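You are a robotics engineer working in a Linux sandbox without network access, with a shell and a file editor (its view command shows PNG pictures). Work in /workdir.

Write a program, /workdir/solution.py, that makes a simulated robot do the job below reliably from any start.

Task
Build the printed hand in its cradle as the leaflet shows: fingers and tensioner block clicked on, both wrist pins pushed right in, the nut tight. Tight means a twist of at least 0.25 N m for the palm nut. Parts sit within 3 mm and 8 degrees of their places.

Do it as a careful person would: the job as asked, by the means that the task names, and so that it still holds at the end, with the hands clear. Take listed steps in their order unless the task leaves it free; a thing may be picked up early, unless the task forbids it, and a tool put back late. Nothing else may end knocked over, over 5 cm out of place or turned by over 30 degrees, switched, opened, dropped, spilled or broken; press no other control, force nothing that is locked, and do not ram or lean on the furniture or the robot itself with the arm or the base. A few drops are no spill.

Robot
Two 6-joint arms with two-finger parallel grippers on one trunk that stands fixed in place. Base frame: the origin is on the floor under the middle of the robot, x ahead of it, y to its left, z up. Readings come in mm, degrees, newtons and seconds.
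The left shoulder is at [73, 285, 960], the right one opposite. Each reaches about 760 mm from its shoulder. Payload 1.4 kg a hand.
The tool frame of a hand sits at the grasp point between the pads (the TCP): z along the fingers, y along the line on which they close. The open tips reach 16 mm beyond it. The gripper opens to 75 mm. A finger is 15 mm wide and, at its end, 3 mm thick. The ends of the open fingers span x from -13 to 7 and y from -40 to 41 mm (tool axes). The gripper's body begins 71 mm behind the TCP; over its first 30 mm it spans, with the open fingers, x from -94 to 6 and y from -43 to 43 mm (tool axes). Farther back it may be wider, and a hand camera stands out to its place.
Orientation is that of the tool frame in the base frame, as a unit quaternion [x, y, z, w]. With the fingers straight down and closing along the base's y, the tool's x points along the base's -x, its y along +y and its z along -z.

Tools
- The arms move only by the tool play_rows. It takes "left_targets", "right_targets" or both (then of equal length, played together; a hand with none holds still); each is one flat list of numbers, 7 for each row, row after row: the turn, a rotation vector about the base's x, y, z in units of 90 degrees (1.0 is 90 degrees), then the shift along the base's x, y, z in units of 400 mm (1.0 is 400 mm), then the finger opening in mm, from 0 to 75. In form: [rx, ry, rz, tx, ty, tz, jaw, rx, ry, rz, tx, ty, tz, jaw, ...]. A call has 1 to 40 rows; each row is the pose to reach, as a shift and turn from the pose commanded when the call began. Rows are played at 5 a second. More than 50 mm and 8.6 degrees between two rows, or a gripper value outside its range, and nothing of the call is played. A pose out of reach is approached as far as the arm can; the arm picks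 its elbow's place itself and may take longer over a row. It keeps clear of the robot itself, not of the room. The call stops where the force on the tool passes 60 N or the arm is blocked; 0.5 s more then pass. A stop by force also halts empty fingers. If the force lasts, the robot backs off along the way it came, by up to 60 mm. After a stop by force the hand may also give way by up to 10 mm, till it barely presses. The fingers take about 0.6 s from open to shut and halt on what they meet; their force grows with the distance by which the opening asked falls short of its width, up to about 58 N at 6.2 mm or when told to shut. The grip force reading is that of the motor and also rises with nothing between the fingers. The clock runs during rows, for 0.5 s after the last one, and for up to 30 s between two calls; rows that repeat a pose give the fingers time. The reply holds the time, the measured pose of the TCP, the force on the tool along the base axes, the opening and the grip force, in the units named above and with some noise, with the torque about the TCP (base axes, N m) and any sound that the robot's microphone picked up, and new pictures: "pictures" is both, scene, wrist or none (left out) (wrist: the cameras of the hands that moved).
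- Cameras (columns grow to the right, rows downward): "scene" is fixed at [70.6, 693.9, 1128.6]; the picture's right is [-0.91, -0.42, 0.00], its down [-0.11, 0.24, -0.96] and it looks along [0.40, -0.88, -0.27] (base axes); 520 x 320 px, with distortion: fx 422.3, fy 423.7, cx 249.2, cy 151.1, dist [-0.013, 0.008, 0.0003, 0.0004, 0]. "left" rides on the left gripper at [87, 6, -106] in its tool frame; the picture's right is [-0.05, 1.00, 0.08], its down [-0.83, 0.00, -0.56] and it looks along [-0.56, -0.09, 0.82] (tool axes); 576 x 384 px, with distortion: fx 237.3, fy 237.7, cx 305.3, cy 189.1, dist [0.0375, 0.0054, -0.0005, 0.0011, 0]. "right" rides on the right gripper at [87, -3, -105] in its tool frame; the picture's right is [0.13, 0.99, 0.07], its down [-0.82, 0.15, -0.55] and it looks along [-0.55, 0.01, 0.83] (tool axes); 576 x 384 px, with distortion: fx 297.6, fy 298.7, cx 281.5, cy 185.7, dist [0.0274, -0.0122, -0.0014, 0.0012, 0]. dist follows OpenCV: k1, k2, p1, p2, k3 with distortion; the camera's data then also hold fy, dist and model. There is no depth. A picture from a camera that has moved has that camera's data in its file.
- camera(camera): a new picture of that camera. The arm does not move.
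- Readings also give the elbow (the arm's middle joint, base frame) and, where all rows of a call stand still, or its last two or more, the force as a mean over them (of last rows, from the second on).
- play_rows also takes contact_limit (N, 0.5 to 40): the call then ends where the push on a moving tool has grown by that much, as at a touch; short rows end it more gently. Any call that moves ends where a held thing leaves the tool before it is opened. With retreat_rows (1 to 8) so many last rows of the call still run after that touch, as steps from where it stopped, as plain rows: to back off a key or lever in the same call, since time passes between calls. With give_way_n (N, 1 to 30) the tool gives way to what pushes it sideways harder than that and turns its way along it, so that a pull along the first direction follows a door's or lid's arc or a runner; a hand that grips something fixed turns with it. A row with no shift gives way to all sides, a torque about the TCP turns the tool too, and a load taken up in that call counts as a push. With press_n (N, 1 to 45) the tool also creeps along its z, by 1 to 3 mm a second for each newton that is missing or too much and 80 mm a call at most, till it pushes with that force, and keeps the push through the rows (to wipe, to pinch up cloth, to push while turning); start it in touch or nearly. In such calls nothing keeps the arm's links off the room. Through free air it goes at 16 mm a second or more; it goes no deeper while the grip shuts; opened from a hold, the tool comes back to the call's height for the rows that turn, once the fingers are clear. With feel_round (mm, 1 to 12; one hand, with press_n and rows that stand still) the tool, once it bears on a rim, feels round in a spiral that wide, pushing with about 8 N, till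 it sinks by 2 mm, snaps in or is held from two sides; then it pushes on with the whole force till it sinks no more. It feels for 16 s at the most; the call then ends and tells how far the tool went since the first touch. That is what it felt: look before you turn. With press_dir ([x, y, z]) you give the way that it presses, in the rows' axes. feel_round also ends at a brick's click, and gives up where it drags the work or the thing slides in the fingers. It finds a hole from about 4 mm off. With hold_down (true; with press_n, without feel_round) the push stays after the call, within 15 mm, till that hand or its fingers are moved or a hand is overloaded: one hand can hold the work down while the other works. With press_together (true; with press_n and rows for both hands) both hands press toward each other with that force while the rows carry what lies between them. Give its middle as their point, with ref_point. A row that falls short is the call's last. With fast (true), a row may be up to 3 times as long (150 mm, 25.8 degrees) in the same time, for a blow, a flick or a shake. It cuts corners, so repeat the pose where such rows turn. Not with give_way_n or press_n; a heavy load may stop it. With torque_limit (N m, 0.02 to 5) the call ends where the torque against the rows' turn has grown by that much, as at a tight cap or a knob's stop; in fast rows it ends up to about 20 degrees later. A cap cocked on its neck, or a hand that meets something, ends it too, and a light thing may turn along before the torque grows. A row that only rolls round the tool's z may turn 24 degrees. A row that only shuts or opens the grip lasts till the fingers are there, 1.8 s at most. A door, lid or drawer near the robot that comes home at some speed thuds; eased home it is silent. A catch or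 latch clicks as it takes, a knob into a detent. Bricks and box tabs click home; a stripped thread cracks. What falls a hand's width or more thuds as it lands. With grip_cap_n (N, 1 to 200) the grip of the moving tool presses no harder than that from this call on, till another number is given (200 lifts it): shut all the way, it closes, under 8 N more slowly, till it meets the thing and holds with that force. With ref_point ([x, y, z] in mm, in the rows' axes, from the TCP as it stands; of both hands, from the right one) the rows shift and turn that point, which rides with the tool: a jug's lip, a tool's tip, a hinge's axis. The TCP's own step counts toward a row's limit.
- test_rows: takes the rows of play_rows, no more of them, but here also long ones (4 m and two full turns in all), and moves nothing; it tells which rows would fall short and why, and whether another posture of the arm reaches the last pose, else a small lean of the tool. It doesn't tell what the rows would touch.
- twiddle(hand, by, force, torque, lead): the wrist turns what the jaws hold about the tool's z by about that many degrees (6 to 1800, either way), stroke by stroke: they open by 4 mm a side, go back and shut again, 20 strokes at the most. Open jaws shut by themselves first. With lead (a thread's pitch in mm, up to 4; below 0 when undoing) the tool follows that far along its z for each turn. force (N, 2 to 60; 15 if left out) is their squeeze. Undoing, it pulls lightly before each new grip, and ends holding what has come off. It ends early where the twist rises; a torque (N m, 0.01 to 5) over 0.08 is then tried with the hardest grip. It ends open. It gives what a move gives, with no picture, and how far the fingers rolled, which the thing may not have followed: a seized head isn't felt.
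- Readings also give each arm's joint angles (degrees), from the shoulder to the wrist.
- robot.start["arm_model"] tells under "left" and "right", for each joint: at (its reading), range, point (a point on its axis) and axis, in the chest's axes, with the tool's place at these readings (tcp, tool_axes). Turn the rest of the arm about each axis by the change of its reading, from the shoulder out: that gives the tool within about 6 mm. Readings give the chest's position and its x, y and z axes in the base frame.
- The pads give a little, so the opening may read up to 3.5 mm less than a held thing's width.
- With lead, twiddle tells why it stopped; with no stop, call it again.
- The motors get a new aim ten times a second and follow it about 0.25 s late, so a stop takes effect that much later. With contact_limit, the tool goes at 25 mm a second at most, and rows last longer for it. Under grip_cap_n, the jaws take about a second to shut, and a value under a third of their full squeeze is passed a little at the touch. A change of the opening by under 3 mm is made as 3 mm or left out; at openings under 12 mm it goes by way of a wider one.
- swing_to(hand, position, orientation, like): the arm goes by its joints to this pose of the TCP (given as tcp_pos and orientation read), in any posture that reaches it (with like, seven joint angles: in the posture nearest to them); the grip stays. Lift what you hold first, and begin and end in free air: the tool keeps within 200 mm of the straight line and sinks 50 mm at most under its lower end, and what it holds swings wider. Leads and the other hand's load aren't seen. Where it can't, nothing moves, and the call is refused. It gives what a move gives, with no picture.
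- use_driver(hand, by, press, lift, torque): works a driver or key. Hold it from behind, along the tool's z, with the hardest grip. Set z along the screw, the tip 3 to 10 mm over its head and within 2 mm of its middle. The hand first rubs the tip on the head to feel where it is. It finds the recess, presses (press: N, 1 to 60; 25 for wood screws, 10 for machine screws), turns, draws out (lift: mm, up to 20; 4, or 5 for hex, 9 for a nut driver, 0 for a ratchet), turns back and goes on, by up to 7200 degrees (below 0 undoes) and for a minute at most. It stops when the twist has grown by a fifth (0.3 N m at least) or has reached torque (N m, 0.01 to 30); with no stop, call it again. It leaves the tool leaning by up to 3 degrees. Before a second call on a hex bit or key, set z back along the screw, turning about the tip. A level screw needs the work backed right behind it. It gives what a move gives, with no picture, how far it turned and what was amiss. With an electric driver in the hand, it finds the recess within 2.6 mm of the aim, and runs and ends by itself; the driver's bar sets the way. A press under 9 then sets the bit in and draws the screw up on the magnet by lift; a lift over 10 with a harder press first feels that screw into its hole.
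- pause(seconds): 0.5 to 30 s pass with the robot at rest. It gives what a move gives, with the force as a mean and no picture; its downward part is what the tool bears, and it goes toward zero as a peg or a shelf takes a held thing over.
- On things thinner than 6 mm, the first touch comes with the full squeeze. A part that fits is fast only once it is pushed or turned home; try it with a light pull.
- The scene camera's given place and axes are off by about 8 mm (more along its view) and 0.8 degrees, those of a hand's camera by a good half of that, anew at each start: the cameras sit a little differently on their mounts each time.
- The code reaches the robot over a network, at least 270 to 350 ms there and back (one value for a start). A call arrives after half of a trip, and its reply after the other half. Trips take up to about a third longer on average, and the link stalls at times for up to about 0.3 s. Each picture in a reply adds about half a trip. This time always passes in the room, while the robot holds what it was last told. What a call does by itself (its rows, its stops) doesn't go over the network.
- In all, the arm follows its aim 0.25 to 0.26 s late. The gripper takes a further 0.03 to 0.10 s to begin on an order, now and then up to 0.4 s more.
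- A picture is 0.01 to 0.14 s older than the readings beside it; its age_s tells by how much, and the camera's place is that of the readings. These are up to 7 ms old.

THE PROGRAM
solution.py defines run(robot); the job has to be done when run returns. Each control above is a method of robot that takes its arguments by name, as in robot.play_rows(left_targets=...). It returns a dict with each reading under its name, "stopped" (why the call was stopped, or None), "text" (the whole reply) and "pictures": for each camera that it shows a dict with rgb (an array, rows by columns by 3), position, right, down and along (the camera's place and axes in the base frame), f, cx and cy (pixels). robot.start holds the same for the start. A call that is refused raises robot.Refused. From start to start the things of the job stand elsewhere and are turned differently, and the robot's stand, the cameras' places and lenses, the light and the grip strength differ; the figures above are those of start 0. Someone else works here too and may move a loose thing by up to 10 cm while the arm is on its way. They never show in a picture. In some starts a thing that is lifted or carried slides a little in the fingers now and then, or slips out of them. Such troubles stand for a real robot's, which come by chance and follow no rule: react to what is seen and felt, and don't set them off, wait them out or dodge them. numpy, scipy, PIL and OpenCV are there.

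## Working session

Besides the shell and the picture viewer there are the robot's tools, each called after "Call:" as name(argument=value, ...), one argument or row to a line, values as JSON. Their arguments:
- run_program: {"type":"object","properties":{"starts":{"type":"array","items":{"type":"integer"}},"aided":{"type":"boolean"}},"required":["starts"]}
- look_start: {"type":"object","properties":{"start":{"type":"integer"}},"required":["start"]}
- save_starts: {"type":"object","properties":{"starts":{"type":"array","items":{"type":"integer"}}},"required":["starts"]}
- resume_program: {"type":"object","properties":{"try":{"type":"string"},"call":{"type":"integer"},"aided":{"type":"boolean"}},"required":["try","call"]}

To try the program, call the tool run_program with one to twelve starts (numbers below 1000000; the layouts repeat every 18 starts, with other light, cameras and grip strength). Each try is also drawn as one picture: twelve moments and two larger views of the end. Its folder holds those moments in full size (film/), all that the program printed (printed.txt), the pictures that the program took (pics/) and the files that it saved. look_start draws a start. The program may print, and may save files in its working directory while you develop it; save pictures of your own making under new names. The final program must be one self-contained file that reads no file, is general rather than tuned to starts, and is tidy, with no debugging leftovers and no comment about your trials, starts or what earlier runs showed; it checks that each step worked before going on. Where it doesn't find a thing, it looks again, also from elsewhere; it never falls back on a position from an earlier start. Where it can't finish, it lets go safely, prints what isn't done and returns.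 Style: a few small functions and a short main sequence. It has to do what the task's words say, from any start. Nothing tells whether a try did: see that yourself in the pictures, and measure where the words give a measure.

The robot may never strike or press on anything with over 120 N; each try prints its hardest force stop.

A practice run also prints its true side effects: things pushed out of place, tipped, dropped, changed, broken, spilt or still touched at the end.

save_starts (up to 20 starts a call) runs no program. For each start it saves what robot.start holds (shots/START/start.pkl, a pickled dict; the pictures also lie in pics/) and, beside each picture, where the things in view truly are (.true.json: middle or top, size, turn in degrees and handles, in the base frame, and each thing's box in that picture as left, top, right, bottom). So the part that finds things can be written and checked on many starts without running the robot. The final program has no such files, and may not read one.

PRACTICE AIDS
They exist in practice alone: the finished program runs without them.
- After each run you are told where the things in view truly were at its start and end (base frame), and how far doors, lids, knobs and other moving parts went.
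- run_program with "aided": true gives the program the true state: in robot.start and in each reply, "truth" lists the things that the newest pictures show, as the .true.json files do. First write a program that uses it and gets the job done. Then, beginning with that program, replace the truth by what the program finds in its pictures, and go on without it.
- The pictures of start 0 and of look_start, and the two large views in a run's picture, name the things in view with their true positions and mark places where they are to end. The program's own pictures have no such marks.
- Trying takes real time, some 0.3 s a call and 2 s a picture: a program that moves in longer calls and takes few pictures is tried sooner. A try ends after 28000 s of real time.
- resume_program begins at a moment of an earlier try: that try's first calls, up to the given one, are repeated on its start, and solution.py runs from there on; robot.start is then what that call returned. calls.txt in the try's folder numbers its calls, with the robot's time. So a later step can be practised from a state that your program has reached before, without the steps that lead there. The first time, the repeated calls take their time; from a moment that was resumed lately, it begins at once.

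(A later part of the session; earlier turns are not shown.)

Call:
run_program(
  starts=[114,118,122,126,128,129,131,132,134,136,138,140],
  aided=true,
)

```text
start 114: the program ran to its end; ended at 2473 s after 1220 calls; force stops 0; side effects: none; picture: runs/040_start114/film.png
truly, at the start (base frame, mm): printed palm middle [398.0, -82.0, 766.0], turned 105.0 degrees; tendon bar middle [691.0, -341.0, 756.0], turned 20.0 degrees; palm cover middle [519.0, -45.0, 753.0], turned 7.0 degrees; forearm cuff middle [686.0, 97.0, 773.0], turned -155.0 degrees; wrist pin middle [409.0, -552.0, 757.0], turned -38.0 degrees; wrist pin middle [452.0, -574.0, 757.0], turned 21.0 degrees; thumb link middle [390.0, -367.0, 757.0], turned 36.0 degrees; thumb tip middle [639.0, -59.0, 757.0], turned -40.0 degrees; finger link middle [548.0, -345.0, 757.0], turned 75.0 degrees; finger tip middle [421.0, -643.0, 757.0], turned 96.0 degrees; finger link middle [649.0, -586.0, 757.0], turned -147.0 degrees; finger tip middle [430.0, 90.0, 757.0], turned -89.0 degrees; finger link middle [623.0, -493.0, 757.0], turned -12.0 degrees; finger tip middle [510.0, -449.0, 757.0], turned 175.0 degrees; finger link middle [366.0, 149.0, 757.0], turned -14.0 degrees; finger tip middle [631.0, -126.0, 757.0], turned 12.0 degrees
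truly, at the end (base frame, mm): printed palm middle [526.0, -236.0, 785.0], turned -88.0 degrees; forearm cuff middle [443.0, -250.0, 792.0], turned -88.0 degrees; thumb link middle [533.0, -180.0, 776.0], turned -88.0 degrees; thumb tip middle [551.0, -160.0, 776.0], turned -86.0 degrees; finger link middle [586.0, -205.0, 776.0], turned -88.0 degrees; finger tip middle [620.0, -198.0, 776.0], turned -87.0 degrees; finger link middle [593.0, -231.0, 776.0], turned -88.0 degrees; finger tip middle [632.0, -227.0, 776.0], turned -89.0 degrees; finger tip middle [627.0, -259.0, 776.0], turned -88.0 degrees; finger tip middle [611.0, -288.0, 776.0], turned -88.0 degrees; tensioner block middle [436.0, -250.0, 814.0], turned -88.0 degrees

start 118: the program ran to its end; ended at 2166 s after 1160 calls; force stops 0; side effects: none; picture: runs/040_start118/film.png
truly, at the start (base frame, mm): printed palm middle [605.0, -47.0, 762.0], turned -68.0 degrees; tendon bar middle [449.0, -140.0, 750.0], turned 168.0 degrees; palm cover middle [477.0, -20.0, 748.0], turned -9.0 degrees; forearm cuff middle [294.0, -138.0, 770.0], turned -167.0 degrees; wrist pin middle [500.0, 141.0, 751.0], turned -151.0 degrees; wrist pin middle [499.0, -465.0, 751.0], turned -78.0 degrees; thumb link middle [604.0, -208.0, 752.0], turned -29.0 degrees; thumb tip middle [370.0, -629.0, 752.0], turned -7.0 degrees; finger link middle [491.0, -591.0, 752.0], turned 25.0 degrees; finger tip middle [381.0, -460.0, 752.0], turned 132.0 degrees; finger link middle [328.0, -531.0, 752.0], turned -73.0 degrees; finger tip middle [433.0, -693.0, 752.0], turned 72.0 degrees; finger link middle [305.0, -673.0, 752.0], turned 62.0 degrees; finger tip middle [336.0, -23.0, 752.0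], turned 113.0 degrees; finger link middle [256.0, -367.0, 752.0], turned -160.0 degrees; finger tip middle [266.0, 20.0, 752.0], turned -61.0 degrees
truly, at the end (base frame, mm): printed palm middle [465.0, -298.0, 784.0], turned -84.0 degrees; palm cover middle [455.0, -310.0, 790.0], turned -85.0 degrees; forearm cuff middle [370.0, -320.0, 792.0], turned -83.0 degrees; wrist pin middle [420.0, -353.0, 778.0], turned -84.0 degrees; thumb link middle [468.0, -233.0, 773.0], turned -84.0 degrees; thumb tip middle [487.0, -209.0, 773.0], turned -85.0 degrees; finger link middle [530.0, -258.0, 773.0], turned -84.0 degrees; finger tip middle [568.0, -247.0, 773.0], turned -84.0 degrees; finger link middle [540.0, -287.0, 773.0], turned -84.0 degrees; finger tip middle [584.0, -280.0, 773.0], turned -84.0 degrees; finger link middle [540.0, -317.0, 773.0], turned -84.0 degrees; finger tip middle [581.0, -316.0, 773.0], turned -85.0 degrees; finger link middle [531.0, -348.0, 773.0], turned -85.0 degrees; finger tip middle [564.0, -352.0, 773.0], turned -85.0 degrees; palm nut middle [441.0, -312.0, 802.0], turned 135.0 degrees; tensioner block middle [362.0, -321.0, 817.0], turned -83.0 degrees

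start 122: the program ran to its end; ended at 2092 s after 1126 calls; force stops 0; side effects: none; picture: runs/040_start122/film.png
truly, at the start (base frame, mm): printed palm middle [709.0, 534.0, 758.0], turned -54.0 degrees; tendon bar middle [630.0, 581.0, 747.0], turned 151.0 degrees; palm cover middle [540.0, 446.0, 745.0], turned 25.0 degrees; forearm cuff middle [392.0, 460.0, 765.0], turned -19.0 degrees; wrist pin middle [443.0, 0.0, 748.0], turned 60.0 degrees; wrist pin middle [433.0, 122.0, 749.0], turned 95.0 degrees; thumb link middle [499.0, 376.0, 749.0], turned -122.0 degrees; thumb tip middle [617.0, 308.0, 749.0], turned 133.0 degrees; finger link middle [609.0, -66.0, 749.0], turned 20.0 degrees; finger tip middle [291.0, -87.0, 749.0], turned 145.0 degrees; finger link middle [455.0, -94.0, 749.0], turned 138.0 degrees; finger tip middle [300.0, 325.0, 749.0], turned 116.0 degrees; finger link middle [315.0, -201.0, 749.0], turned -106.0 degrees; finger tip middle [420.0, 574.0, 749.0], turned -95.0 degrees; finger link middle [271.0, -14.0, 749.0], turned 56.0 degrees; finger tip middle [601.0, -203.0, 749.0], turned -58.0 degrees
truly, at the end (base frame, mm): printed palm middle [481.0, 219.0, 777.0], turned -93.0 degrees; palm cover middle [471.0, 210.0, 783.0], turned -94.0 degrees; forearm cuff middle [395.0, 214.0, 784.0], turned -92.0 degrees; wrist pin middle [435.0, 177.0, 772.0], turned -175.0 degrees; wrist pin middle [437.0, 248.0, 772.0], turned -147.0 degrees; thumb link middle [493.0, 276.0, 768.0], turned -94.0 degrees; thumb tip middle [513.0, 294.0, 768.0], turned -94.0 degrees; finger link middle [544.0, 247.0, 768.0], turned -93.0 degrees; finger tip middle [579.0, 251.0, 768.0], turned -92.0 degrees; finger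 link middle [550.0, 220.0, 768.0], turned -93.0 degrees; finger tip middle [589.0, 220.0, 768.0], turned -93.0 degrees; finger link middle [546.0, 193.0, 768.0], turned -93.0 degrees; finger tip middle [582.0, 189.0, 768.0], turned -92.0 degrees; finger link middle [534.0, 167.0, 768.0], turned -93.0 degrees; finger tip middle [563.0, 160.0, 768.0], turned -94.0 degrees; palm nut middle [459.0, 210.0, 793.0], turned 138.0 degrees

start 126: the program ran to its end; ended at 5103 s after 2301 calls; force stops 0; side effects: hand middle link is still touched; hand little tip is still touched; hand thumb link does not stay where it was left; hand palm does not stay where it was left; picture: runs/040_start126/film.png
truly, at the start (base frame, mm): printed palm middle [301.0, -70.0, 761.0], turned -76.0 degrees; tendon bar middle [381.0, -658.0, 750.0], turned -165.0 degrees; palm cover middle [454.0, -21.0, 747.0], turned -97.0 degrees; forearm cuff middle [618.0, 162.0, 769.0], turned -154.0 degrees; wrist pin middle [435.0, -423.0, 751.0], turned 164.0 degrees; wrist pin middle [496.0, -397.0, 751.0], turned -48.0 degrees; thumb link middle [323.0, 97.0, 751.0], turned 57.0 degrees; thumb tip middle [618.0, -189.0, 751.0], turned 121.0 degrees; finger link middle [539.0, -462.0, 751.0], turned -23.0 degrees; finger tip middle [487.0, 114.0, 751.0], turned 56.0 degrees; finger link middle [416.0, -121.0, 751.0], turned 94.0 degrees; finger tip middle [477.0, -737.0, 751.0], turned -156.0 degrees; finger link middle [306.0, -442.0, 751.0], turned 136.0 degrees; finger tip middle [282.0, -330.0, 751.0], turned 168.0 degrees; finger link middle [616.0, -106.0, 751.0], turned 17.0 degrees; finger tip middle [565.0, 11.0, 751.0], turned -27.0 degrees
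truly, at the end (base frame, mm): printed palm middle [265.0, -570.0, 911.0], turned -152.0 degrees; tendon bar middle [532.0, -480.0, 750.0], turned -150.0 degrees; forearm cuff middle [618.0, 162.0, 769.0], turned -154.0 degrees; wrist pin middle [435.0, -423.0, 751.0], turned 164.0 degrees; wrist pin middle [496.0, -397.0, 751.0], turned -48.0 degrees; thumb tip middle [511.0, -162.0, 772.0], turned -83.0 degrees; finger link middle [326.0, -610.0, 892.0], turned -152.0 degrees; finger tip middle [350.0, -640.0, 886.0], turned -153.0 degrees; finger link middle [304.0, -630.0, 888.0], turned -151.0 degrees; finger tip middle [327.0, -665.0, 880.0], turned -150.0 degrees; finger link middle [276.0, -641.0, 885.0], turned -151.0 degrees; finger tip middle [294.0, -677.0, 878.0], turned -151.0 degrees; finger link middle [245.0, -645.0, 885.0], turned -153.0 degrees; finger tip middle [254.0, -676.0, 878.0], turned -153.0 degrees; tensioner block middle [449.0, -572.0, 751.0], turned -23.0 degrees; switch board middle [419.0, 789.0, 752.0], turned -87.0 degrees

start 128: the program ran to its end; ended at 1941 s after 1043 calls; force stops 0; side effects: none; picture: runs/040_start128/film.png
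truly, at the start (base frame, mm): printed palm middle [276.0, -181.0, 764.0], turned 53.0 degrees; tendon bar middle [360.0, -467.0, 754.0], turned 103.0 degrees; palm cover middle [352.0, 9.0, 752.0], turned -101.0 degrees; forearm cuff middle [461.0, -92.0, 771.0], turned 14.0 degrees; wrist pin middle [439.0, -225.0, 755.0], turned -110.0 degrees; wrist pin middle [318.0, -536.0, 755.0], turned 60.0 degrees; thumb link middle [239.0, 29.0, 756.0], turned -161.0 degrees; thumb tip middle [197.0, -331.0, 756.0], turned -137.0 degrees; finger link middle [386.0, 136.0, 756.0], turned 36.0 degrees; finger tip middle [192.0, -545.0, 756.0], turned 128.0 degrees; finger link middle [248.0, -474.0, 756.0], turned -65.0 degrees; finger tip middle [370.0, -559.0, 756.0], turned 174.0 degrees; finger link middle [436.0, -482.0, 756.0], turned -3.0 degrees; finger tip middle [518.0, 59.0, 756.0], turned 50.0 degrees; finger link middle [412.0, -720.0, 756.0], turned 127.0 degrees; finger tip middle [258.0, -583.0, 756.0], turned 23.0 degrees
truly, at the end (base frame, mm): printed palm middle [366.0, -343.0, 783.0], turned -94.0 degrees; palm cover middle [355.0, -351.0, 789.0], turned -94.0 degrees; forearm cuff middle [282.0, -347.0, 790.0], turned -94.0 degrees; wrist pin middle [325.0, -314.0, 778.0], turned 12.0 degrees; wrist pin middle [320.0, -384.0, 778.0], turned 168.0 degrees; thumb tip middle [399.0, -270.0, 774.0], turned -96.0 degrees; finger link middle [428.0, -318.0, 774.0], turned -94.0 degrees; finger tip middle [462.0, -315.0, 774.0], turned -95.0 degrees; finger link middle [433.0, -344.0, 774.0], turned -95.0 degrees; finger tip middle [471.0, -345.0, 774.0], turned -96.0 degrees; finger link middle [428.0, -370.0, 774.0], turned -95.0 degrees; finger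 tip middle [463.0, -375.0, 774.0], turned -96.0 degrees; finger link middle [416.0, -395.0, 774.0], turned -94.0 degrees; finger tip middle [444.0, -403.0, 774.0], turned -94.0 degrees; palm nut middle [344.0, -351.0, 799.0], turned -96.0 degrees; tensioner block middle [275.0, -347.0, 812.0], turned -94.0 degrees

start 129: the program ran to its end; ended at 2260 s after 1206 calls; force stops 0; side effects: none; picture: runs/040_start129/film.png
truly, at the start (base frame, mm): printed palm middle [234.0, -111.0, 749.0], turned -73.0 degrees; tendon bar middle [183.0, -349.0, 739.0], turned 5.0 degrees; palm cover middle [486.0, -71.0, 737.0], turned 0.0 degrees; forearm cuff middle [633.0, 8.0, 756.0], turned -120.0 degrees; wrist pin middle [226.0, 6.0, 740.0], turned 144.0 degrees; wrist pin middle [253.0, -571.0, 740.0], turned 69.0 degrees; thumb link middle [311.0, -198.0, 741.0], turned -160.0 degrees; thumb tip middle [282.0, -850.0, 741.0], turned -128.0 degrees; finger link middle [477.0, -619.0, 741.0], turned -165.0 degrees; finger tip middle [401.0, -579.0, 741.0], turned -160.0 degrees; finger link middle [442.0, -117.0, 741.0], turned -128.0 degrees; finger tip middle [140.0, -631.0, 741.0], turned -23.0 degrees; finger link middle [418.0, 48.0, 741.0], turned -34.0 degrees; finger tip middle [175.0, -756.0, 741.0], turned -79.0 degrees; finger link middle [292.0, 128.0, 741.0], turned -77.0 degrees; finger tip middle [535.0, -262.0, 741.0], turned 23.0 degrees
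truly, at the end (base frame, mm): printed palm middle [368.0, -344.0, 768.0], turned -95.0 degrees; palm cover middle [356.0, -353.0, 774.0], turned -94.0 degrees; forearm cuff middle [284.0, -348.0, 775.0], turned -94.0 degrees; wrist pin middle [322.0, -385.0, 763.0], turned -20.0 degrees; thumb link middle [381.0, -289.0, 759.0], turned -95.0 degrees; thumb tip middle [401.0, -271.0, 759.0], turned -95.0 degrees; finger link middle [430.0, -319.0, 759.0], turned -94.0 degrees; finger tip middle [464.0, -316.0, 759.0], turned -94.0 degrees; finger link middle [434.0, -346.0, 759.0], turned -94.0 degrees; finger tip middle [472.0, -347.0, 759.0], turned -95.0 degrees; finger link middle [429.0, -372.0, 759.0], turned -94.0 degrees; finger tip middle [465.0, -377.0, 759.0], turned -95.0 degrees; finger link middle [417.0, -397.0, 759.0], turned -94.0 degrees; finger tip middle [445.0, -404.0, 759.0], turned -95.0 degrees; palm nut middle [346.0, -352.0, 784.0], turned -156.0 degrees; tensioner block middle [277.0, -348.0, 797.0], turned -94.0 degrees

start 131: the program ran to its end; ended at 1825 s after 968 calls; force stops 0; side effects: none; picture: runs/040_start131/film.png
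truly, at the start (base frame, mm): printed palm middle [264.0, -137.0, 751.0], turned -92.0 degrees; tendon bar middle [338.0, -494.0, 739.0], turned 175.0 degrees; palm cover middle [428.0, -119.0, 737.0], turned 84.0 degrees; forearm cuff middle [656.0, 8.0, 758.0], turned -113.0 degrees; wrist pin middle [495.0, -91.0, 740.0], turned -69.0 degrees; wrist pin middle [367.0, 52.0, 740.0], turned 79.0 degrees; thumb link middle [590.0, -633.0, 741.0], turned -103.0 degrees; thumb tip middle [266.0, -369.0, 741.0], turned 63.0 degrees; finger link middle [403.0, -684.0, 741.0], turned -57.0 degrees; finger tip middle [273.0, -20.0, 741.0], turned 61.0 degrees; finger link middle [409.0, -472.0, 741.0], turned -10.0 degrees; finger tip middle [471.0, -561.0, 741.0], turned 153.0 degrees; finger link middle [292.0, -641.0, 741.0], turned 149.0 degrees; finger tip middle [372.0, -547.0, 741.0], turned 17.0 degrees; finger link middle [496.0, -438.0, 741.0], turned 30.0 degrees; finger tip middle [421.0, 152.0, 741.0], turned 150.0 degrees
truly, at the end (base frame, mm): printed palm middle [448.0, -310.0, 771.0], turned -88.0 degrees; palm cover middle [438.0, -321.0, 777.0], turned -88.0 degrees; forearm cuff middle [358.0, -325.0, 778.0], turned -88.0 degrees; wrist pin middle [403.0, -360.0, 765.0], turned -90.0 degrees; wrist pin middle [400.0, -286.0, 765.0], turned -156.0 degrees; thumb tip middle [475.0, -228.0, 761.0], turned -89.0 degrees; finger link middle [512.0, -275.0, 761.0], turned -88.0 degrees; finger tip middle [549.0, -268.0, 761.0], turned -89.0 degrees; finger link middle [521.0, -303.0, 761.0], turned -89.0 degrees; finger tip middle [562.0, -301.0, 761.0], turned -89.0 degrees; finger link middle [519.0, -333.0, 761.0], turned -89.0 degrees; finger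 tip middle [557.0, -334.0, 761.0], turned -90.0 degrees; finger link middle [508.0, -361.0, 761.0], turned -88.0 degrees; finger tip middle [540.0, -366.0, 761.0], turned -88.0 degrees; palm nut middle [426.0, -321.0, 788.0], turned -76.0 degrees; tensioner block middle [350.0, -325.0, 802.0], turned 92.0 degrees

start 132: the program ran to its end; ended at 2599 s after 1306 calls; force stops 0; side effects: none; picture: runs/040_start132/film.png
truly, at the start (base frame, mm): printed palm middle [398.0, -82.0, 766.0], turned 105.0 degrees; tendon bar middle [691.0, -341.0, 756.0], turned 20.0 degrees; palm cover middle [519.0, -45.0, 753.0], turned 7.0 degrees; forearm cuff middle [686.0, 97.0, 773.0], turned -155.0 degrees; wrist pin middle [409.0, -552.0, 757.0], turned -38.0 degrees; wrist pin middle [452.0, -574.0, 757.0], turned 21.0 degrees; thumb link middle [390.0, -367.0, 757.0], turned 36.0 degrees; thumb tip middle [639.0, -59.0, 757.0], turned -40.0 degrees; finger link middle [548.0, -345.0, 757.0], turned 75.0 degrees; finger tip middle [421.0, -643.0, 757.0], turned 96.0 degrees; finger link middle [649.0, -586.0, 757.0], turned -147.0 degrees; finger tip middle [430.0, 90.0, 757.0], turned -89.0 degrees; finger link middle [623.0, -493.0, 757.0], turned -12.0 degrees; finger tip middle [510.0, -449.0, 757.0], turned 175.0 degrees; finger link middle [366.0, 149.0, 757.0], turned -14.0 degrees; finger tip middle [631.0, -126.0, 757.0], turned 12.0 degrees
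truly, at the end (base frame, mm): printed palm middle [527.0, -236.0, 785.0], turned -88.0 degrees; palm cover middle [517.0, -246.0, 791.0], turned -88.0 degrees; forearm cuff middle [443.0, -250.0, 792.0], turned -88.0 degrees; wrist pin middle [485.0, -283.0, 780.0], turned 24.0 degrees; thumb link middle [533.0, -180.0, 776.0], turned -88.0 degrees; thumb tip middle [551.0, -160.0, 776.0], turned -88.0 degrees; finger link middle [586.0, -205.0, 776.0], turned -88.0 degrees; finger tip middle [620.0, -198.0, 776.0], turned -87.0 degrees; finger link middle [593.0, -231.0, 776.0], turned -88.0 degrees; finger tip middle [632.0, -228.0, 776.0], turned -89.0 degrees; finger link middle [592.0, -258.0, 776.0], turned -88.0 degrees; finger tip middle [628.0, -258.0, 776.0], turned -88.0 degrees; finger link middle [582.0, -284.0, 776.0], turned -88.0 degrees; finger tip middle [611.0, -288.0, 776.0], turned -88.0 degrees; palm nut middle [506.0, -247.0, 801.0], turned -85.0 degrees; tensioner block middle [436.0, -250.0, 814.0], turned -88.0 degrees

start 134: the program ran to its end; ended at 2458 s after 1349 calls; force stops 0; side effects: none; picture: runs/040_start134/film.png
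truly, at the start (base frame, mm): printed palm middle [286.0, -71.0, 753.0], turned 80.0 degrees; tendon bar middle [366.0, -699.0, 743.0], turned -103.0 degrees; palm cover middle [426.0, -38.0, 740.0], turned -14.0 degrees; forearm cuff middle [590.0, 30.0, 761.0], turned -74.0 degrees; wrist pin middle [584.0, -200.0, 744.0], turned -94.0 degrees; wrist pin middle [479.0, -466.0, 744.0], turned -106.0 degrees; thumb link middle [411.0, -510.0, 744.0], turned 25.0 degrees; thumb tip middle [488.0, -382.0, 744.0], turned 47.0 degrees; finger link middle [561.0, -342.0, 744.0], turned 110.0 degrees; finger tip middle [400.0, 63.0, 744.0], turned 80.0 degrees; finger link middle [531.0, -699.0, 744.0], turned 115.0 degrees; finger tip middle [582.0, 133.0, 744.0], turned 129.0 degrees; finger link middle [382.0, 145.0, 744.0], turned 9.0 degrees; finger tip middle [288.0, 100.0, 744.0], turned -117.0 degrees; finger link middle [230.0, -307.0, 744.0], turned 175.0 degrees; finger tip middle [239.0, -751.0, 744.0], turned -29.0 degrees
truly, at the end (base frame, mm): printed palm middle [413.0, -269.0, 773.0], turned -87.0 degrees; palm cover middle [402.0, -280.0, 780.0], turned -87.0 degrees; forearm cuff middle [324.0, -284.0, 781.0], turned -87.0 degrees; wrist pin middle [369.0, -318.0, 768.0], turned 175.0 degrees; thumb tip middle [438.0, -189.0, 764.0], turned -89.0 degrees; finger link middle [482.0, -262.0, 764.0], turned -94.0 degrees; finger tip middle [400.0, 63.0, 744.0], turned 80.0 degrees; finger link middle [512.0, -708.0, 744.0], turned 118.0 degrees; finger tip middle [582.0, 133.0, 744.0], turned 129.0 degrees; finger link middle [482.0, -291.0, 764.0], turned -87.0 degrees; finger tip middle [520.0, -291.0, 764.0], turned -86.0 degrees; finger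 link middle [472.0, -319.0, 764.0], turned -87.0 degrees; finger tip middle [503.0, -323.0, 764.0], turned -87.0 degrees; palm nut middle [391.0, -280.0, 790.0], turned -61.0 degrees; tensioner block middle [317.0, -284.0, 804.0], turned -88.0 degrees; switch board middle [420.0, 777.0, 745.0], turned -91.0 degrees

start 136: the program ran to its end; ended at 2207 s after 1182 calls; force stops 0; side effects: none; picture: runs/040_start136/film.png
truly, at the start (base frame, mm): printed palm middle [605.0, -47.0, 762.0], turned -68.0 degrees; tendon bar middle [449.0, -140.0, 750.0], turned 168.0 degrees; palm cover middle [477.0, -20.0, 748.0], turned -9.0 degrees; forearm cuff middle [294.0, -138.0, 770.0], turned -167.0 degrees; wrist pin middle [500.0, 141.0, 751.0], turned -151.0 degrees; wrist pin middle [499.0, -465.0, 751.0], turned -78.0 degrees; thumb link middle [604.0, -208.0, 752.0], turned -29.0 degrees; thumb tip middle [370.0, -629.0, 752.0], turned -7.0 degrees; finger link middle [491.0, -591.0, 752.0], turned 25.0 degrees; finger tip middle [381.0, -460.0, 752.0], turned 132.0 degrees; finger link middle [328.0, -531.0, 752.0], turned -73.0 degrees; finger tip middle [433.0, -693.0, 752.0], turned 72.0 degrees; finger link middle [305.0, -673.0, 752.0], turned 62.0 degrees; finger tip middle [336.0, -23.0, 752.0], turned 113.0 degrees; finger link middle [256.0, -367.0, 752.0], turned -160.0 degrees; finger tip middle [266.0, 20.0, 752.0], turned -61.0 degrees
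truly, at the end (base frame, mm): printed palm middle [465.0, -298.0, 784.0], turned -85.0 degrees; palm cover middle [453.0, -310.0, 790.0], turned -85.0 degrees; forearm cuff middle [370.0, -319.0, 792.0], turned -84.0 degrees; wrist pin middle [420.0, -354.0, 778.0], turned -31.0 degrees; thumb tip middle [487.0, -210.0, 774.0], turned -83.0 degrees; finger link middle [530.0, -258.0, 773.0], turned -85.0 degrees; finger tip middle [569.0, -249.0, 773.0], turned -86.0 degrees; finger link middle [540.0, -288.0, 773.0], turned -86.0 degrees; finger tip middle [584.0, -282.0, 773.0], turned -86.0 degrees; finger link middle [540.0, -318.0, 773.0], turned -85.0 degrees; finger tip middle [581.0, -317.0, 773.0], turned -86.0 degrees; finger link middle [531.0, -349.0, 773.0], turned -84.0 degrees; finger tip middle [564.0, -352.0, 773.0], turned -85.0 degrees; palm nut middle [441.0, -312.0, 802.0], turned 106.0 degrees; tensioner block middle [361.0, -320.0, 817.0], turned -84.0 degrees; switch board middle [400.0, 746.0, 752.0], turned -88.0 degrees

start 138: the program ran to its end; ended at 2874 s after 1508 calls; force stops 0; side effects: none; picture: runs/040_start138/film.png
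truly, at the start (base frame, mm): printed palm middle [616.0, 276.0, 762.0], turned 114.0 degrees; tendon bar middle [269.0, 106.0, 750.0], turned -91.0 degrees; palm cover middle [659.0, 153.0, 748.0], turned 32.0 degrees; forearm cuff middle [473.0, 92.0, 769.0], turned 77.0 degrees; wrist pin middle [338.0, 149.0, 751.0], turned 139.0 degrees; wrist pin middle [485.0, 292.0, 751.0], turned -105.0 degrees; thumb link middle [337.0, -488.0, 752.0], turned 167.0 degrees; thumb tip middle [453.0, -242.0, 752.0], turned 168.0 degrees; finger link middle [428.0, -438.0, 752.0], turned 111.0 degrees; finger tip middle [279.0, -208.0, 752.0], turned -170.0 degrees; finger link middle [285.0, -7.0, 752.0], turned -5.0 degrees; finger tip middle [298.0, -285.0, 752.0], turned 139.0 degrees; finger link middle [535.0, -326.0, 752.0], turned 146.0 degrees; finger tip middle [404.0, -504.0, 752.0], turned 14.0 degrees; finger link middle [395.0, -406.0, 752.0], turned -64.0 degrees; finger tip middle [478.0, -413.0, 752.0], turned -143.0 degrees
truly, at the end (base frame, mm): printed palm middle [486.0, -101.0, 782.0], turned -85.0 degrees; tendon bar middle [488.0, -112.0, 775.0], turned -82.0 degrees; palm cover middle [749.0, 99.0, 748.0], turned 82.0 degrees; forearm cuff middle [398.0, -120.0, 789.0], turned -85.0 degrees; wrist pin middle [445.0, -154.0, 776.0], turned -13.0 degrees; wrist pin middle [437.0, -80.0, 776.0], turned -14.0 degrees; thumb link middle [490.0, -40.0, 772.0], turned -85.0 degrees; thumb tip middle [508.0, -18.0, 772.0], turned -86.0 degrees; finger link middle [547.0, -64.0, 772.0], turned -84.0 degrees; finger tip middle [583.0, -54.0, 772.0], turned -84.0 degrees; finger link middle [557.0, -91.0, 772.0], turned -86.0 degrees; finger tip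 middle [598.0, -86.0, 772.0], turned -85.0 degrees; finger link middle [557.0, -120.0, 772.0], turned -85.0 degrees; finger tip middle [596.0, -119.0, 772.0], turned -84.0 degrees; finger link middle [548.0, -149.0, 772.0], turned -84.0 degrees; finger tip middle [580.0, -151.0, 772.0], turned -85.0 degrees

start 140: the program ran to its end; ended at 1965 s after 1064 calls; force stops 0; side effects: none; picture: runs/040_start140/film.png
truly, at the start (base frame, mm): printed palm middle [709.0, 534.0, 758.0], turned -54.0 degrees; tendon bar middle [630.0, 581.0, 747.0], turned 151.0 degrees; palm cover middle [540.0, 446.0, 745.0], turned 25.0 degrees; forearm cuff middle [392.0, 460.0, 765.0], turned -19.0 degrees; wrist pin middle [443.0, 0.0, 748.0], turned 60.0 degrees; wrist pin middle [433.0, 122.0, 749.0], turned 95.0 degrees; thumb link middle [499.0, 376.0, 749.0], turned -122.0 degrees; thumb tip middle [617.0, 308.0, 749.0], turned 133.0 degrees; finger link middle [609.0, -66.0, 749.0], turned 20.0 degrees; finger tip middle [291.0, -87.0, 749.0], turned 145.0 degrees; finger link middle [455.0, -94.0, 749.0], turned 138.0 degrees; finger tip middle [300.0, 325.0, 749.0], turned 116.0 degrees; finger link middle [315.0, -201.0, 749.0], turned -106.0 degrees; finger tip middle [420.0, 574.0, 749.0], turned -95.0 degrees; finger link middle [271.0, -14.0, 749.0], turned 56.0 degrees; finger tip middle [601.0, -203.0, 749.0], turned -58.0 degrees
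truly, at the end (base frame, mm): printed palm middle [481.0, 219.0, 777.0], turned -93.0 degrees; palm cover middle [470.0, 210.0, 783.0], turned -94.0 degrees; forearm cuff middle [396.0, 213.0, 784.0], turned -93.0 degrees; wrist pin middle [436.0, 175.0, 772.0], turned -152.0 degrees; wrist pin middle [439.0, 247.0, 772.0], turned -121.0 degrees; thumb link middle [493.0, 276.0, 768.0], turned -93.0 degrees; thumb tip middle [513.0, 295.0, 768.0], turned -92.0 degrees; finger link middle [544.0, 246.0, 768.0], turned -92.0 degrees; finger tip middle [579.0, 250.0, 768.0], turned -92.0 degrees; finger link middle [550.0, 219.0, 768.0], turned -92.0 degrees; finger tip middle [589.0, 219.0, 768.0], turned -92.0 degrees; finger link middle [545.0, 192.0, 768.0], turned -93.0 degrees; finger tip middle [582.0, 188.0, 768.0], turned -92.0 degrees; finger link middle [533.0, 166.0, 768.0], turned -94.0 degrees; finger tip middle [562.0, 159.0, 768.0], turned -93.0 degrees; palm nut middle [459.0, 210.0, 793.0], turned -159.0 degrees
```

```bash
cd /workdir; python3 dev/brief.py 040 | cut -c1-420; for d in runs/040_start*; do f=$d/log.txt; s=$(grep -o "heard:.*" $f | grep -o "snap" | wc -l); p=$(grep -o "heard:.*" $f | grep -o "pop" | wc -l); echo "$(basename $d) $s-$p" $(grep BRIDGED $f | awk '{printf "%s%s:%s%s ", substr($3,1,1), substr($4,1,1), $5, ($6 $7 ~ /pop/ ? "POP" : "")}' | sed 's,/13,,g') | cut -c1-400; done
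```

```text
114:  | 100 palm+L. | 151 glLs. | 181 yl+Ls. | 226 ol+Ls. | 269 rl+Ls. | 319 pl+Ls. | 369 gt+LBsB. | 433 ytLBBBsB. | 512 otLBsB. | 559 rt+LBsB. | 625 pt+LBsB. | 691 tb+L. | 739 coverL. | 774 nut+Lwwwwwwwwwwww. | 996 cuff+L. | 1052 fwp+L. f2.2t f-0.2 | 1112 swp+L. f0.0 s2.5t f0.0 s0.0 | 1178 tbLBsB. f0.8 s0.0
118:  | 41 palmL. | 80 glLBsB. | 127 yl+LBsB. | 193 olLss. | 229 rl+Ls. | 278 pl+LBsB. | 340 gt+LLBsB. | 424 yt+LBsB. | 498 ot+LB(pop)sBBsB. | 579 rtLB(pop)sBBsB. | 646 pt+LBsB. | 715 tbL. | 744 coverL. | 780 nutLLwwwwwwwww. | 975 cuffL. | 1007 fwp+L. f-0.5 | 1066 swp+L. f0.2 s0.8 | 1116 tbLBsB. f0.5 s1.0
122:  | 70 palm+L. | 120 gl+LBsB. | 189 yl+Ls. | 240 ol+Ls. | 294 rl+Ls. | 347 plLs. | 379 gt+Ls. | 433 ytLs. | 470 ot+Ls. | 520 rtLs. | 554 pt+Ls. | 599 tb+L. | 650 coverL. | 681 nutLwwwwwwwwww. | 884 cuffLL. | 928 fwpL. f0.0 | 958 swpLL. f2.2 s2.2t f-0.2 s2.0t f0.2 s0.0 | 1048 tbLBsB. f2.5 s3.2t f2.8 s1.2t f-0.5 s1.5
126:  | 46 palmL. | 73 gl+LBsB. | 139 ylLBsB. | 185 ol+LBsB. | 248 rlLBsB. | 295 pl+Ls. | 346 gtLBsB. | 398 ytLBsB. | 444 otLBsB. | 495 rt+LBsB. | 567 pt+LLBBBB < did not click>+ <he grip missed> < was not found> < was not found> < was not found> FAIL | 1040 tb <nd was held up>+ <nd was held up>+ <nd was held up>+LLLLLL < did not go in>+LLLLLL < did not go in> FAIL | 1356 coverLLLLLL < did not go in>+LLLLLL < did not
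128:  | 54 palmL. | 84 gl+LBsB. | 147 ylLs. | 173 olsL. | 200 rl+sL. | 248 pl?+Ls. | 277 gt+LBsB. | 339 yt+LBsB. | 412 otLBsB. | 457 rtLBsB. | 504 pt+Ls. | 549 tbLL. | 585 coverL. | 611 nutLwwwwwwwwwwww. | 819 cuffLL. | 863 fwpLL. f-0.8 | 910 swpL. f0.5 s2.5t f0.8 s-0.5 | 957 tbLBsB. f1.2 s-0.5t f1.8 s0.2t f0.8 s0.2t f0.5 s0.8
129:  | 59 palmD <e measured one>?+L. | 100 gl?+LBsB. | 153 ylLs. | 187 olLss. | 217 rlLs. | 244 plLLs. | 282 gtLB(pop)sBB(pop)sBBBBBBBBBBBBBBBBsB. | 464 ytLBsB. | 517 ot+LBsB. | 580 rtLBsB. | 626 pt+LBsB. | 693 tb+ <he grip missed>+++L. | 789 coverL. | 824 nutLwwwwwwwww. | 982 cuff+L. | 1032 fwpL. f1.2 | 1066 swpL. f4.5 s0.5t f1.5 s1.8t f1.8 s-0.2t f-0.2 s-0.2 | 1141 tb+LBsB. f1.5 s0.0
131:  | 41 palmL. | 70 gl+LBsB. | 132 ylsL. | 161 olsL. | 186 rlsL. | 217 pl+sL. | 260 gt+Ls. | 314 yt+Ls. | 362 otLs. | 396 rtLBsB. | 443 pt+Ls. | 498 tbL. | 530 coverL. | 562 nutLwwwwwwwwww. | 748 cuff+LL. | 814 fwpL. f-0.8 | 850 swp+L. f2.8 s-1.0t f-0.2 s-0.2 | 918 tbLBsB. f0.5 s-0.5
132:  | 93 palm+L. | 152 glLBsB. | 192 yl+sL. | 242 ol+LBsB. | 303 rl+sL. | 350 pl+Ls. | 397 gt?+ <he grip missed>?+ <he grip missed>?+++Ls. | 505 ytLs. | 542 otLs. | 578 rt+Ls. | 632 pt+Ls. | 683 tb+L. | 735 coverL. | 766 nut+Lwwwwwwwwwwww. | 999 cuff+L. | 1058 fwp+L. f0.8 | 1113 swp+L. f2.0 sinft f1.5 sinft f0.8 sinf++L. f2.5 s-0.8t f0.2 s-0.2 | 1261 tbLBsB. f0.2 s-0.2
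134:  | 41 palm+L. | 86 glLBsB. | 130 ylLs. | 161 ol+LBBBB < did not click>+LBBBB < did not click>+LBBBB < did not click>+LBBBB < did not click>+LBBBB < did not click> FAIL | 577 rl?+ <he grip missed>+ <he grip missed>+ <he grip missed>+ <he grip missed>+ <he grip missed> FAIL | 663 pl+Ls. | 714 gt+LBsB. | 781 ytLBsB. | 826 pt+LBsB. | 898 tbL. | 933 coverL. | 961 nutLwwwwwwwww. | 1121 cuff+L. | 1167 fwpL. f1.0 | 1198
136:  | 41 palm?++L. | 98 glLBsB. | 137 yl+LB(pop)sB. | 201 olLB(pop)ssB. | 247 rl+LBsB. | 316 pl+LBsB. | 384 gt+LBsB. | 458 yt+LBsB. | 530 ot+LBsB. | 597 rtLLBsB. | 661 pt+LBsB. | 724 tbL. | 756 coverD(thud) <e measured one>?+L. | 807 nutLwwwwwwwwww. | 997 cuffL. | 1029 fwp+L. f-0.8 | 1088 swp+L. f0.8 s-0.5 | 1134 tbLBsB. f0.8 s0.0
138:  | 57 palm++L. | 135 glLBsB. | 187 yl+sL. | 243 olLBsB. | 286 rl+Ls. | 338 plLs. | 372 gtLLBsB. | 435 yt+LBsB. | 504 ot+sL. | 549 rtLBBBB < did not click>+LBBBB < did not click>+LBBBB < did not click>+LBsB. | 912 ptLBsB. | 970 tb+L. | 1020 cover <he grip missed>? <not be reached> <not be reached> <not be reached> <not be reached> FAIL | 1058 nut+Lwwwwwwwwww. | 1255 cuff+L. | 1313 fwp+L. f-0.8 | 1373 swp+L. f2.5 
140:  | 71 palm+L. | 121 gl+Ls. | 172 yl+Ls. | 228 ol+sL. | 279 rl+Ls. | 338 plLs. | 370 gt+LBsB. | 453 ytLBsB. | 508 ot+Ls. | 562 rtLBsB. | 608 pt+LBsB. | 671 tb+L. | 717 coverL. | 748 nutLwwwwwwww. | 905 cuffLL. | 950 fwpL. f-0.2 | 980 swpL. f1.2 s-1.8 | 1018 tbLBsB. f1.5 s-0.2
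040_start114 11-0 gt:6 yt:0 yt:7 ot:5 rt:6 pt:6 tb:1
040_start118 14-3 gl:5 yl:6 pl:5 gt:7 yt:5 ot:5POP yt:1/6 rt:5POP ot:1/6 pt:6 tb:3
040_start122 11-0 gl:5 tb:1
040_start126 9-0 gl:9 yl:5 ol:6 rl:6 gt:8 yt:6 ot:6 rt:6 pt:0 pt:0
040_start128 11-0 gl:5 gt:6 yt:5 ot:5 rt:5 tb:4
040_start129 14-3 gl:5 gt:2POP gl:6/6POP yl:0/4 gt:0/3 ol:0/4 rl:0/4 pl:0/4 gl:0/9 yl:0/7 gt:6/6 yt:6 ot:6 rt:7 pt:7 tb:4
040_start131 11-0 gl:5 rt:7 tb:4
040_start132 11-0 gl:2 ol:2 tb:3
040_start134 7-0 gl:6 ol:0 ol:0 ol:0 ol:0 ol:0 ol:0 ol:0 ol:0 ol:0 ol:0 gt:6 yt:6 pt:7
040_start136 13-2 gl:6 yl:7POP ol:7POP rl:5 pl:8 gt:8 yt:6 ot:7 rt:5 pt:6 tb:9
040_start138 11-0 gl:5 ol:5 gt:6 yt:5 rt:0 rt:0 rt:0 rt:0 rt:0 rt:0 rt:13 pt:6 tb:1
040_start140 11-0 gt:7 yt:6 rt:5 pt:6 tb:4
```

```bash
cd /workdir; grep -h HUES runs/040_start*/log.txt | sed 's/green [0-9>]* //; s/purple.*//' | paste - - ; sed -n 1,6p runs/040_start134/log.txt | cut -c1-200; grep -A12 "^#161" runs/040_start134/log.txt | cut -c1-170;  grep -A10 "^#577" runs/040_start134/log.txt | cut -c1-170
```

```text
HUES link yellow 52>52 orange 35>35 red 17>17 	HUES tip yellow 44>44 orange 15>15 red -6>-6 
HUES link yellow 47>47 orange 23>23 red 7>7 	HUES tip yellow 42>42 orange 16>16 red -5>-5 
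HUES link yellow 48>48 orange 23>23 red 6>6 	HUES tip yellow 47>47 orange 25>25 red 6>6 
HUES link yellow 47>47 orange 23>23 red 6>6 	HUES tip yellow 51>51 orange 26>26 red 7>7 
HUES link yellow 43>43 orange 16>16 red -3>-3 	HUES tip yellow 48>48 orange 17>17 red -4>-4 
HUES link yellow 52>52 orange 28>28 red 13>13 	HUES tip yellow 48>48 orange 24>24 red 9>9 
HUES link yellow 49>49 orange 27>27 red 12>12 	HUES tip yellow 44>44 orange 21>21 red 1>1 
HUES link yellow 45>45 orange 19>19 red -2>-2 	HUES tip yellow 45>45 orange 11>11 red -7>-7 
HUES link yellow 53>53 orange 11>11 red 11>11 	HUES tip yellow 55>55 orange 29>29 red 13>13 
HUES link yellow 44>44 orange 16>16 red -4>-4 	HUES tip yellow 41>41 orange 18>18 red -5>-5 
HUES link yellow 49>49 orange 26>26 red 7>7 	HUES tip yellow 42>42 orange 16>16 red -5>-5 
HUES link yellow 49>49 orange 23>23 red 3>3 	HUES tip yellow 42>42 orange 16>16 red -6>-6 
HUES link green 137>125 yellow 53>53 orange 11>11 red 11>11 purple -85>265
HUES tip green 134>125 yellow 55>55 orange 29>29 red 13>13 purple -92>265
STOCK scale 0.926 level 737.2 [390 -279 755 3 0] [628 -282 737 6 0] 0.53 0.45 0.36 0.33 0.37 0.37 0.38 0.41 0.40 0.31 0.38 0.40 0.70 0.41 0.62 0.48 0.43 0.41
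#41 t=52 PLAN palm at [312 -66 737 170 0] right cost 4 w 60 lean 12  relay [351 -96 737 120 0]
  #44 confirm True e=0.68 c=0.82 lat 0.0 ray -0.8 rot 0.2 | true [-0.3 0.8 -1.3] 80 0
  #47 confirm True e=0.70 c=0.88 lat 0.2 ray -0.6 rot 0.1 | true [-0.2 1.1 -1.3] 80 0
#161 t=62 PLAN orange link at [582 -330 736 -152 1] right cost 0 w 15 lean 12  relay [381 -420 737 -120 0]
  #163 confirm True e=0.60 c=0.82 lat 1.7 ray -1.4 rot 2.5 | true [-2.7 -2.3 -1.3] 110 0
  #166 confirm True e=0.70 c=0.80 lat 1.2 ray -0.7 rot 4.1 | true [-1.4 -1.4 -1.7] 110 0
  #171 hold w=15.0 e=0.65 c=0.79 lat 0.2 ray -0.1 rot 2.5 [-0.6 2.0 0.0 -0.4 -0.1 0.2] | true [-1.1 -2.4 -1.1] 110 0
  #173 hold w=15.0 e=0.69 c=0.71 lat 0.0 ray -0.5 rot 0.7 [-1.1 2.4 -0.1 -0.4 -0.2 0.2] | true [-0.1 -0.7 -1.3] 139 4
#177 t=63 PLAN orange link at [381 -420 737 -120 0] right cost 2 w 15 lean 11  
  #180 confirm True e=0.58 c=0.96 lat 4.6 ray 2.9 rot 1.2 | true [0.3 0.3 -1.1] 139 0
  #183 confirm True e=0.60 c=0.89 lat 0.3 ray -0.2 rot 0.9 | true [0.5 -0.0 -1.1] 139 0
  #189 hold w=15.0 e=0.53 c=0.96 lat 0.4 ray -0.7 rot 0.8 [-0.1 0.6 0.1 0.2 -0.1 -0.1] | true [0.7 -0.1 -0.9] 139 0
  #192 hold w=15.0 e=0.54 c=0.48 lat 0.1 ray 0.1 rot 0.7 [0.4 0.3 -0.0 0.3 0.0 -0.1] | true [-2.7 1.0 -0.7] -95 1
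  #194 hold w=15.0 e=0.56 c=0.45 lat 0.2 ray 0.5 rot 0.6 [0.4 0.3 0.3 0.2 -0.0 -0.0] | true [-2.0 1.2 -1.2] -94 1
  #204 hold w=14.7 e=0.47 c=0.35 lat 2.8 ray -0.8 rot 0.7 [0.4 0.6 0.1 0.5 0.0 0.1] | true [-2.2 0.8 -0.8] -94 1
  #204 LOWER orange link [-0.0 -0.1 0.2 0.2 -0.3 0.1] base [0.1 -0.3 -0.2 0.5 0.0 0.4]
#577 t=94 PLAN red link at [579 -330 737 -150 1] right cost 0 w 15 lean 12  relay [380 -422 737 -120 0]
  #580 confirm False e=0.01 c=0.02 lat 6.4 ray -0.5 rot 0.2 | true [-89.5 21.8 18.9] -88 0
  #580 find red link 1v 0.00 NOT FOUND 
  #586 find red link 3v 0.00 NOT FOUND 
  #603 find red link 8v 0.22 [548 -692 737 -154 0] | true [0.9 1.8 -1.1] 115 0
#603 t=100 PLAN red link at [548 -692 737 -154 0] right cost 13 w 54 lean 36  relay [456 -566 737 -45 0]
  #606 confirm True e=0.45 c=0.31 lat 2.0 ray 0.9 rot 2.8 | true [1.7 3.9 -1.1] 115 0
  #609 confirm True e=0.40 c=0.31 lat 0.2 ray 0.1 rot 2.9 | true [1.4 4.3 -1.2] 115 0
red link: the grip missed
  #616 confirm True e=0.45 c=0.27 lat 1.1 ray -2.4 rot 0.9 | true [-1.1 2.7 -1.2] 115 0
  #616 find red link 1v 0.19 [546 -693 737 -153 1] | true [-1.2 3.0 -1.0] 115 0
```

```bash
cd /workdir; grep -A62 "^#567" runs/040_start126/log.txt | grep -v "press \(15\|25\|35\)" | cut -c1-170 | awk '{$1=$1};1'
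```

```text
#567 t=111 PLAN purple tip at [622 -176 743 -103 0] right cost 21 w 40 lean 24 (-12, 0, 0) relay [357 -103 744 15 0]
#569 confirm True e=0.46 c=0.25 lat 0.7 ray 0.4 rot 0.7 | true [-1.4 -0.5 -1.1] 121 0
#572 confirm True e=0.54 c=0.23 lat 0.2 ray -0.9 rot 0.7 | true [-1.7 -0.7 -1.1] 121 0
#578 hold w=40.2 e=0.41 c=0.51 lat 1.3 ray -1.2 rot 7.6 [9.4 0.2 -0.2 1.7 1.8 5.0] | true [-3.3 3.5 -2.6] 122 1
#581 hold w=39.8 e=0.61 c=0.74 lat 0.8 ray -0.4 rot 1.8 [9.2 1.6 0.2 2.2 1.7 5.2] | true [0.4 -1.4 0.5] -122 1
#585 t=116 PLAN purple tip at [357 -103 744 15 0] right cost 2 w 16 lean 12
#588 confirm True e=0.72 c=0.65 lat 2.4 ray -0.2 rot 0.8 | true [0.7 0.5 -1.4] -121 0
#591 confirm True e=0.75 c=0.65 lat 1.1 ray 0.3 rot 1.0 | true [0.8 1.6 -1.4] -121 0
#596 hold w=15.6 e=0.69 c=0.57 lat 0.1 ray 0.6 rot 1.6 [-0.1 1.7 -0.3 0.2 -0.0 0.6] | true [1.6 1.2 -1.5] -121 0
#598 hold w=15.6 e=0.60 c=0.81 lat 0.1 ray 0.2 rot 0.7 [0.1 1.9 0.1 0.3 -0.0 0.7] | true [1.3 4.0 -1.8] -84 1
#600 hold w=15.6 e=0.57 c=0.76 lat 0.0 ray -0.3 rot 0.7 [0.0 2.2 -0.0 0.3 -0.0 0.7] | true [1.2 2.4 -1.4] -83 2
#612 hold w=15.6 e=0.59 c=0.79 lat 0.1 ray -1.0 rot 0.8 [-0.0 2.4 -0.1 0.3 -0.0 0.7] | true [0.7 2.3 0.2] -81 2
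#612 LOWER purple tip [-0.1 -0.4 2.0 -0.1 -1.1 16.9] base [-0.1 0.4 0.4 0.9 0.0 0.7]
#614 hold w=15.6 e=0.60 c=0.77 lat 0.0 ray -0.6 rot 0.2 [-0.0 2.5 -0.0 0.3 -0.0 0.6] | true [1.0 2.2 -0.9] -81 2
#620 hold w=15.6 e=0.60 c=0.76 lat 0.1 ray -0.3 rot 1.1 [0.1 2.7 -0.4 0.3 0.1 0.6] | true [0.9 1.4 -1.3] -83 2
#629 hold w=15.6 e=0.52 c=0.82 lat 0.2 ray 2.1 rot 0.4 [0.2 2.7 -0.3 0.2 0.1 0.7] | true [0.3 2.5 -1.4] -82 2
#629 LOWER purple tip [0.1 0.1 0.8 1.6 1.2 0.6] base [-0.1 0.5 0.3 0.9 0.1 0.7]
#630 press 12 [-1 0 12] [-0.01 0.14 -0.02] [-0.1 -0.2 0.0 0.8 0.7 1.1]
#631 press 22 [-2 1 20] [0.02 0.36 -0.07] [-0.3 0.1 0.1 1.7 1.7 3.9]
#636 RESULT purple tip e=0.69 c=0.73 lat 4.1 ray -1.1 rot 0.7 [-0.0 0.1 -0.7 1.9 1.5 0.1] | true [-0.1 1.9 -0.7] -82 0
#636 BRIDGE right [62] [14 44 71 56 9 46]
#646 press 45 [3 2 35] [1.09 -0.48 0.06] [2.2 1.3 -0.6 8.6 -7.7 16.6]
#647 press 45 [-3 -2 33] [1.15 -0.49 0.07] [1.2 1.7 -0.5 9.9 -6.9 17.0]
#648 press 45 [-4 -2 35] [1.17 -0.45 0.09] [1.2 2.2 -0.3 9.2 -5.2 16.9]
#649 press 45 [-3 -2 33] [1.13 -0.44 0.08] [1.0 2.8 -0.1 8.5 -4.1 16.5]
#650 press 45 [1 -0 34] [1.19 -0.37 0.10] [1.1 2.2 -0.1 8.4 -3.4 16.2]
#651 press 58 [-0 1 46] [1.35 -0.59 0.11] [2.6 -0.0 -0.5 7.6 -7.5 19.8]
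#652 press 58 [-6 -1 46] [1.37 -0.54 0.14] [1.6 0.6 -0.3 7.1 -6.8 19.8]
#653 press 58 [-3 -1 44] [1.42 -0.56 0.15] [1.2 1.6 -0.3 8.5 -4.7 19.7]
#654 press 58 [-4 -3 44] [1.51 -0.60 0.10] [0.9 2.2 -0.2 9.2 -3.9 19.7]
#655 press 58 [-0 -3 45] [1.47 -0.62 0.07] [0.5 2.4 0.0 8.9 -3.0 19.6]
#657 BRIDGED purple tip 0/13
#657 BRIDGE right [34] [15 47 66 58 9 49]
#668 press 45 [0 1 35] [0.71 -0.22 0.01] [0.9 0.9 -0.2 5.2 -4.4 12.5]
#669 press 45 [-3 -1 36] [0.75 -0.17 0.08] [0.2 1.5 -0.1 7.1 -2.4 12.1]
#670 press 45 [-6 -3 40] [0.83 -0.20 0.08] [0.2 2.2 0.0 6.9 -1.4 12.8]
#671 press 45 [-3 -2 34] [0.67 -0.17 0.07] [-0.3 2.0 0.2 6.3 -1.2 11.6]
#672 press 45 [-5 -3 40] [0.78 -0.18 0.04] [-0.4 1.8 0.1 6.4 -0.2 12.2]
#673 press 58 [2 2 48] [0.83 -0.30 0.04] [0.9 0.3 -0.3 5.9 -3.9 15.4]
#674 press 58 [-5 -1 44] [0.97 -0.30 0.06] [0.5 1.1 -0.1 6.8 -3.1 15.2]
#675 press 58 [-4 -2 47] [0.95 -0.23 0.07] [-0.3 1.7 -0.1 7.6 -1.3 14.8]
#676 press 58 [-5 -3 50] [0.98 -0.23 0.06] [-0.6 2.6 0.2 7.8 -0.2 15.5]
#677 press 58 [-7 -4 46] [0.89 -0.19 0.09] [-0.7 2.2 0.3 7.1 0.4 14.1]
#679 BRIDGED purple tip 0/13
purple tip: it did not click
#682 t=131 PLAN purple tip at [501 -176 763 52 1] right cost 2 w 16 lean 12
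#684 confirm True e=0.68 c=0.79 lat 3.5 ray -1.6 rot 0.9 | true [-0.2 0.3 0.4] -83 0
#687 confirm True e=0.66 c=0.83 lat 0.2 ray -3.1 rot 1.1 | true [0.1 0.8 0.1] -83 0
purple tip: the grip missed
#695 confirm True e=0.71 c=0.76 lat 0.7 ray -2.5 rot 1.2 | true [0.7 1.6 -0.3] -83 0
#695 find purple tip 1v 0.00 NOT FOUND
#701 find purple tip 3v 0.00 NOT FOUND
#719 find purple tip 8v 0.00 NOT FOUND
#728 find purple tip 3v 0.00 NOT FOUND
#735 find purple tip 3v 0.00 NOT FOUND
#756 find purple tip 9v 0.00 NOT FOUND
#776 find purple tip 8v 0.00 NOT FOUND
```

```bash
cd /workdir; cat dev/pics.py | head -30; python3 dev/pics.py 040_start126 600 612 629 636 687 695 -c 3 -s 1
```

```text
# python3 dev/pics.py 008_start19 43 65 [-c cols] [-s scale] [--crop l t r b] : pictures of those calls (or the last picture before) -> v/a.png
import sys,pickle,zlib,argparse,cv2,numpy as np
a=argparse.ArgumentParser(); a.add_argument('items',nargs='+'); a.add_argument('-c',type=int,default=3); a.add_argument('-s',type=float,default=1); a.add_argument('--crop',type=int,nargs=4); a.add_argument('-o',default='v/a.png'); a=a.parse_args()
ims=[]; P={}
for it in a.items:
    if '_' in it:
        P={}; f=open(f'/workdir/runs/{it}/log.pkl','rb'); n=0
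        while True:
            try: z=pickle.load(f)
            except EOFError: break
            if len(z)>20000: P[n]=z
            n+=1
        continue
    lo,_,hi=it.partition('-')
    for n in ([k for k in P if int(lo)<=k<=int(hi)] if hi else [max(k for k in P if k<=int(lo))]):
        for cam,d in pickle.loads(zlib.decompress(P[n]))[2]['pictures'].items():
            im=np.array(d['rgb'],np.uint8)
            if a.crop: im=im[a.crop[1]:a.crop[3],a.crop[0]:a.crop[2]]
            im=cv2.resize(im,None,fx=a.s,fy=a.s,interpolation=cv2.INTER_CUBIC if a.s>1 else cv2.INTER_AREA)
            cv2.putText(im,f'{n}{cam[0]}',(2,12),0,.45,(255,0,0),1); ims.append(im)
h=max(i.shape[0] for i in ims); w=max(i.shape[1] for i in ims); c=min(a.c,len(ims))
S=np.zeros((h*((len(ims)+c-1)//c),w*c,3),np.uint8)
for i,im in enumerate(ims): S[i//c*h:i//c*h+im.shape[0],i%c*w:i%c*w+im.shape[1]]=im
cv2.imwrite(a.o,S[...,::-1]); print(len(ims),S.shape)
6 (768, 1728, 3)
```

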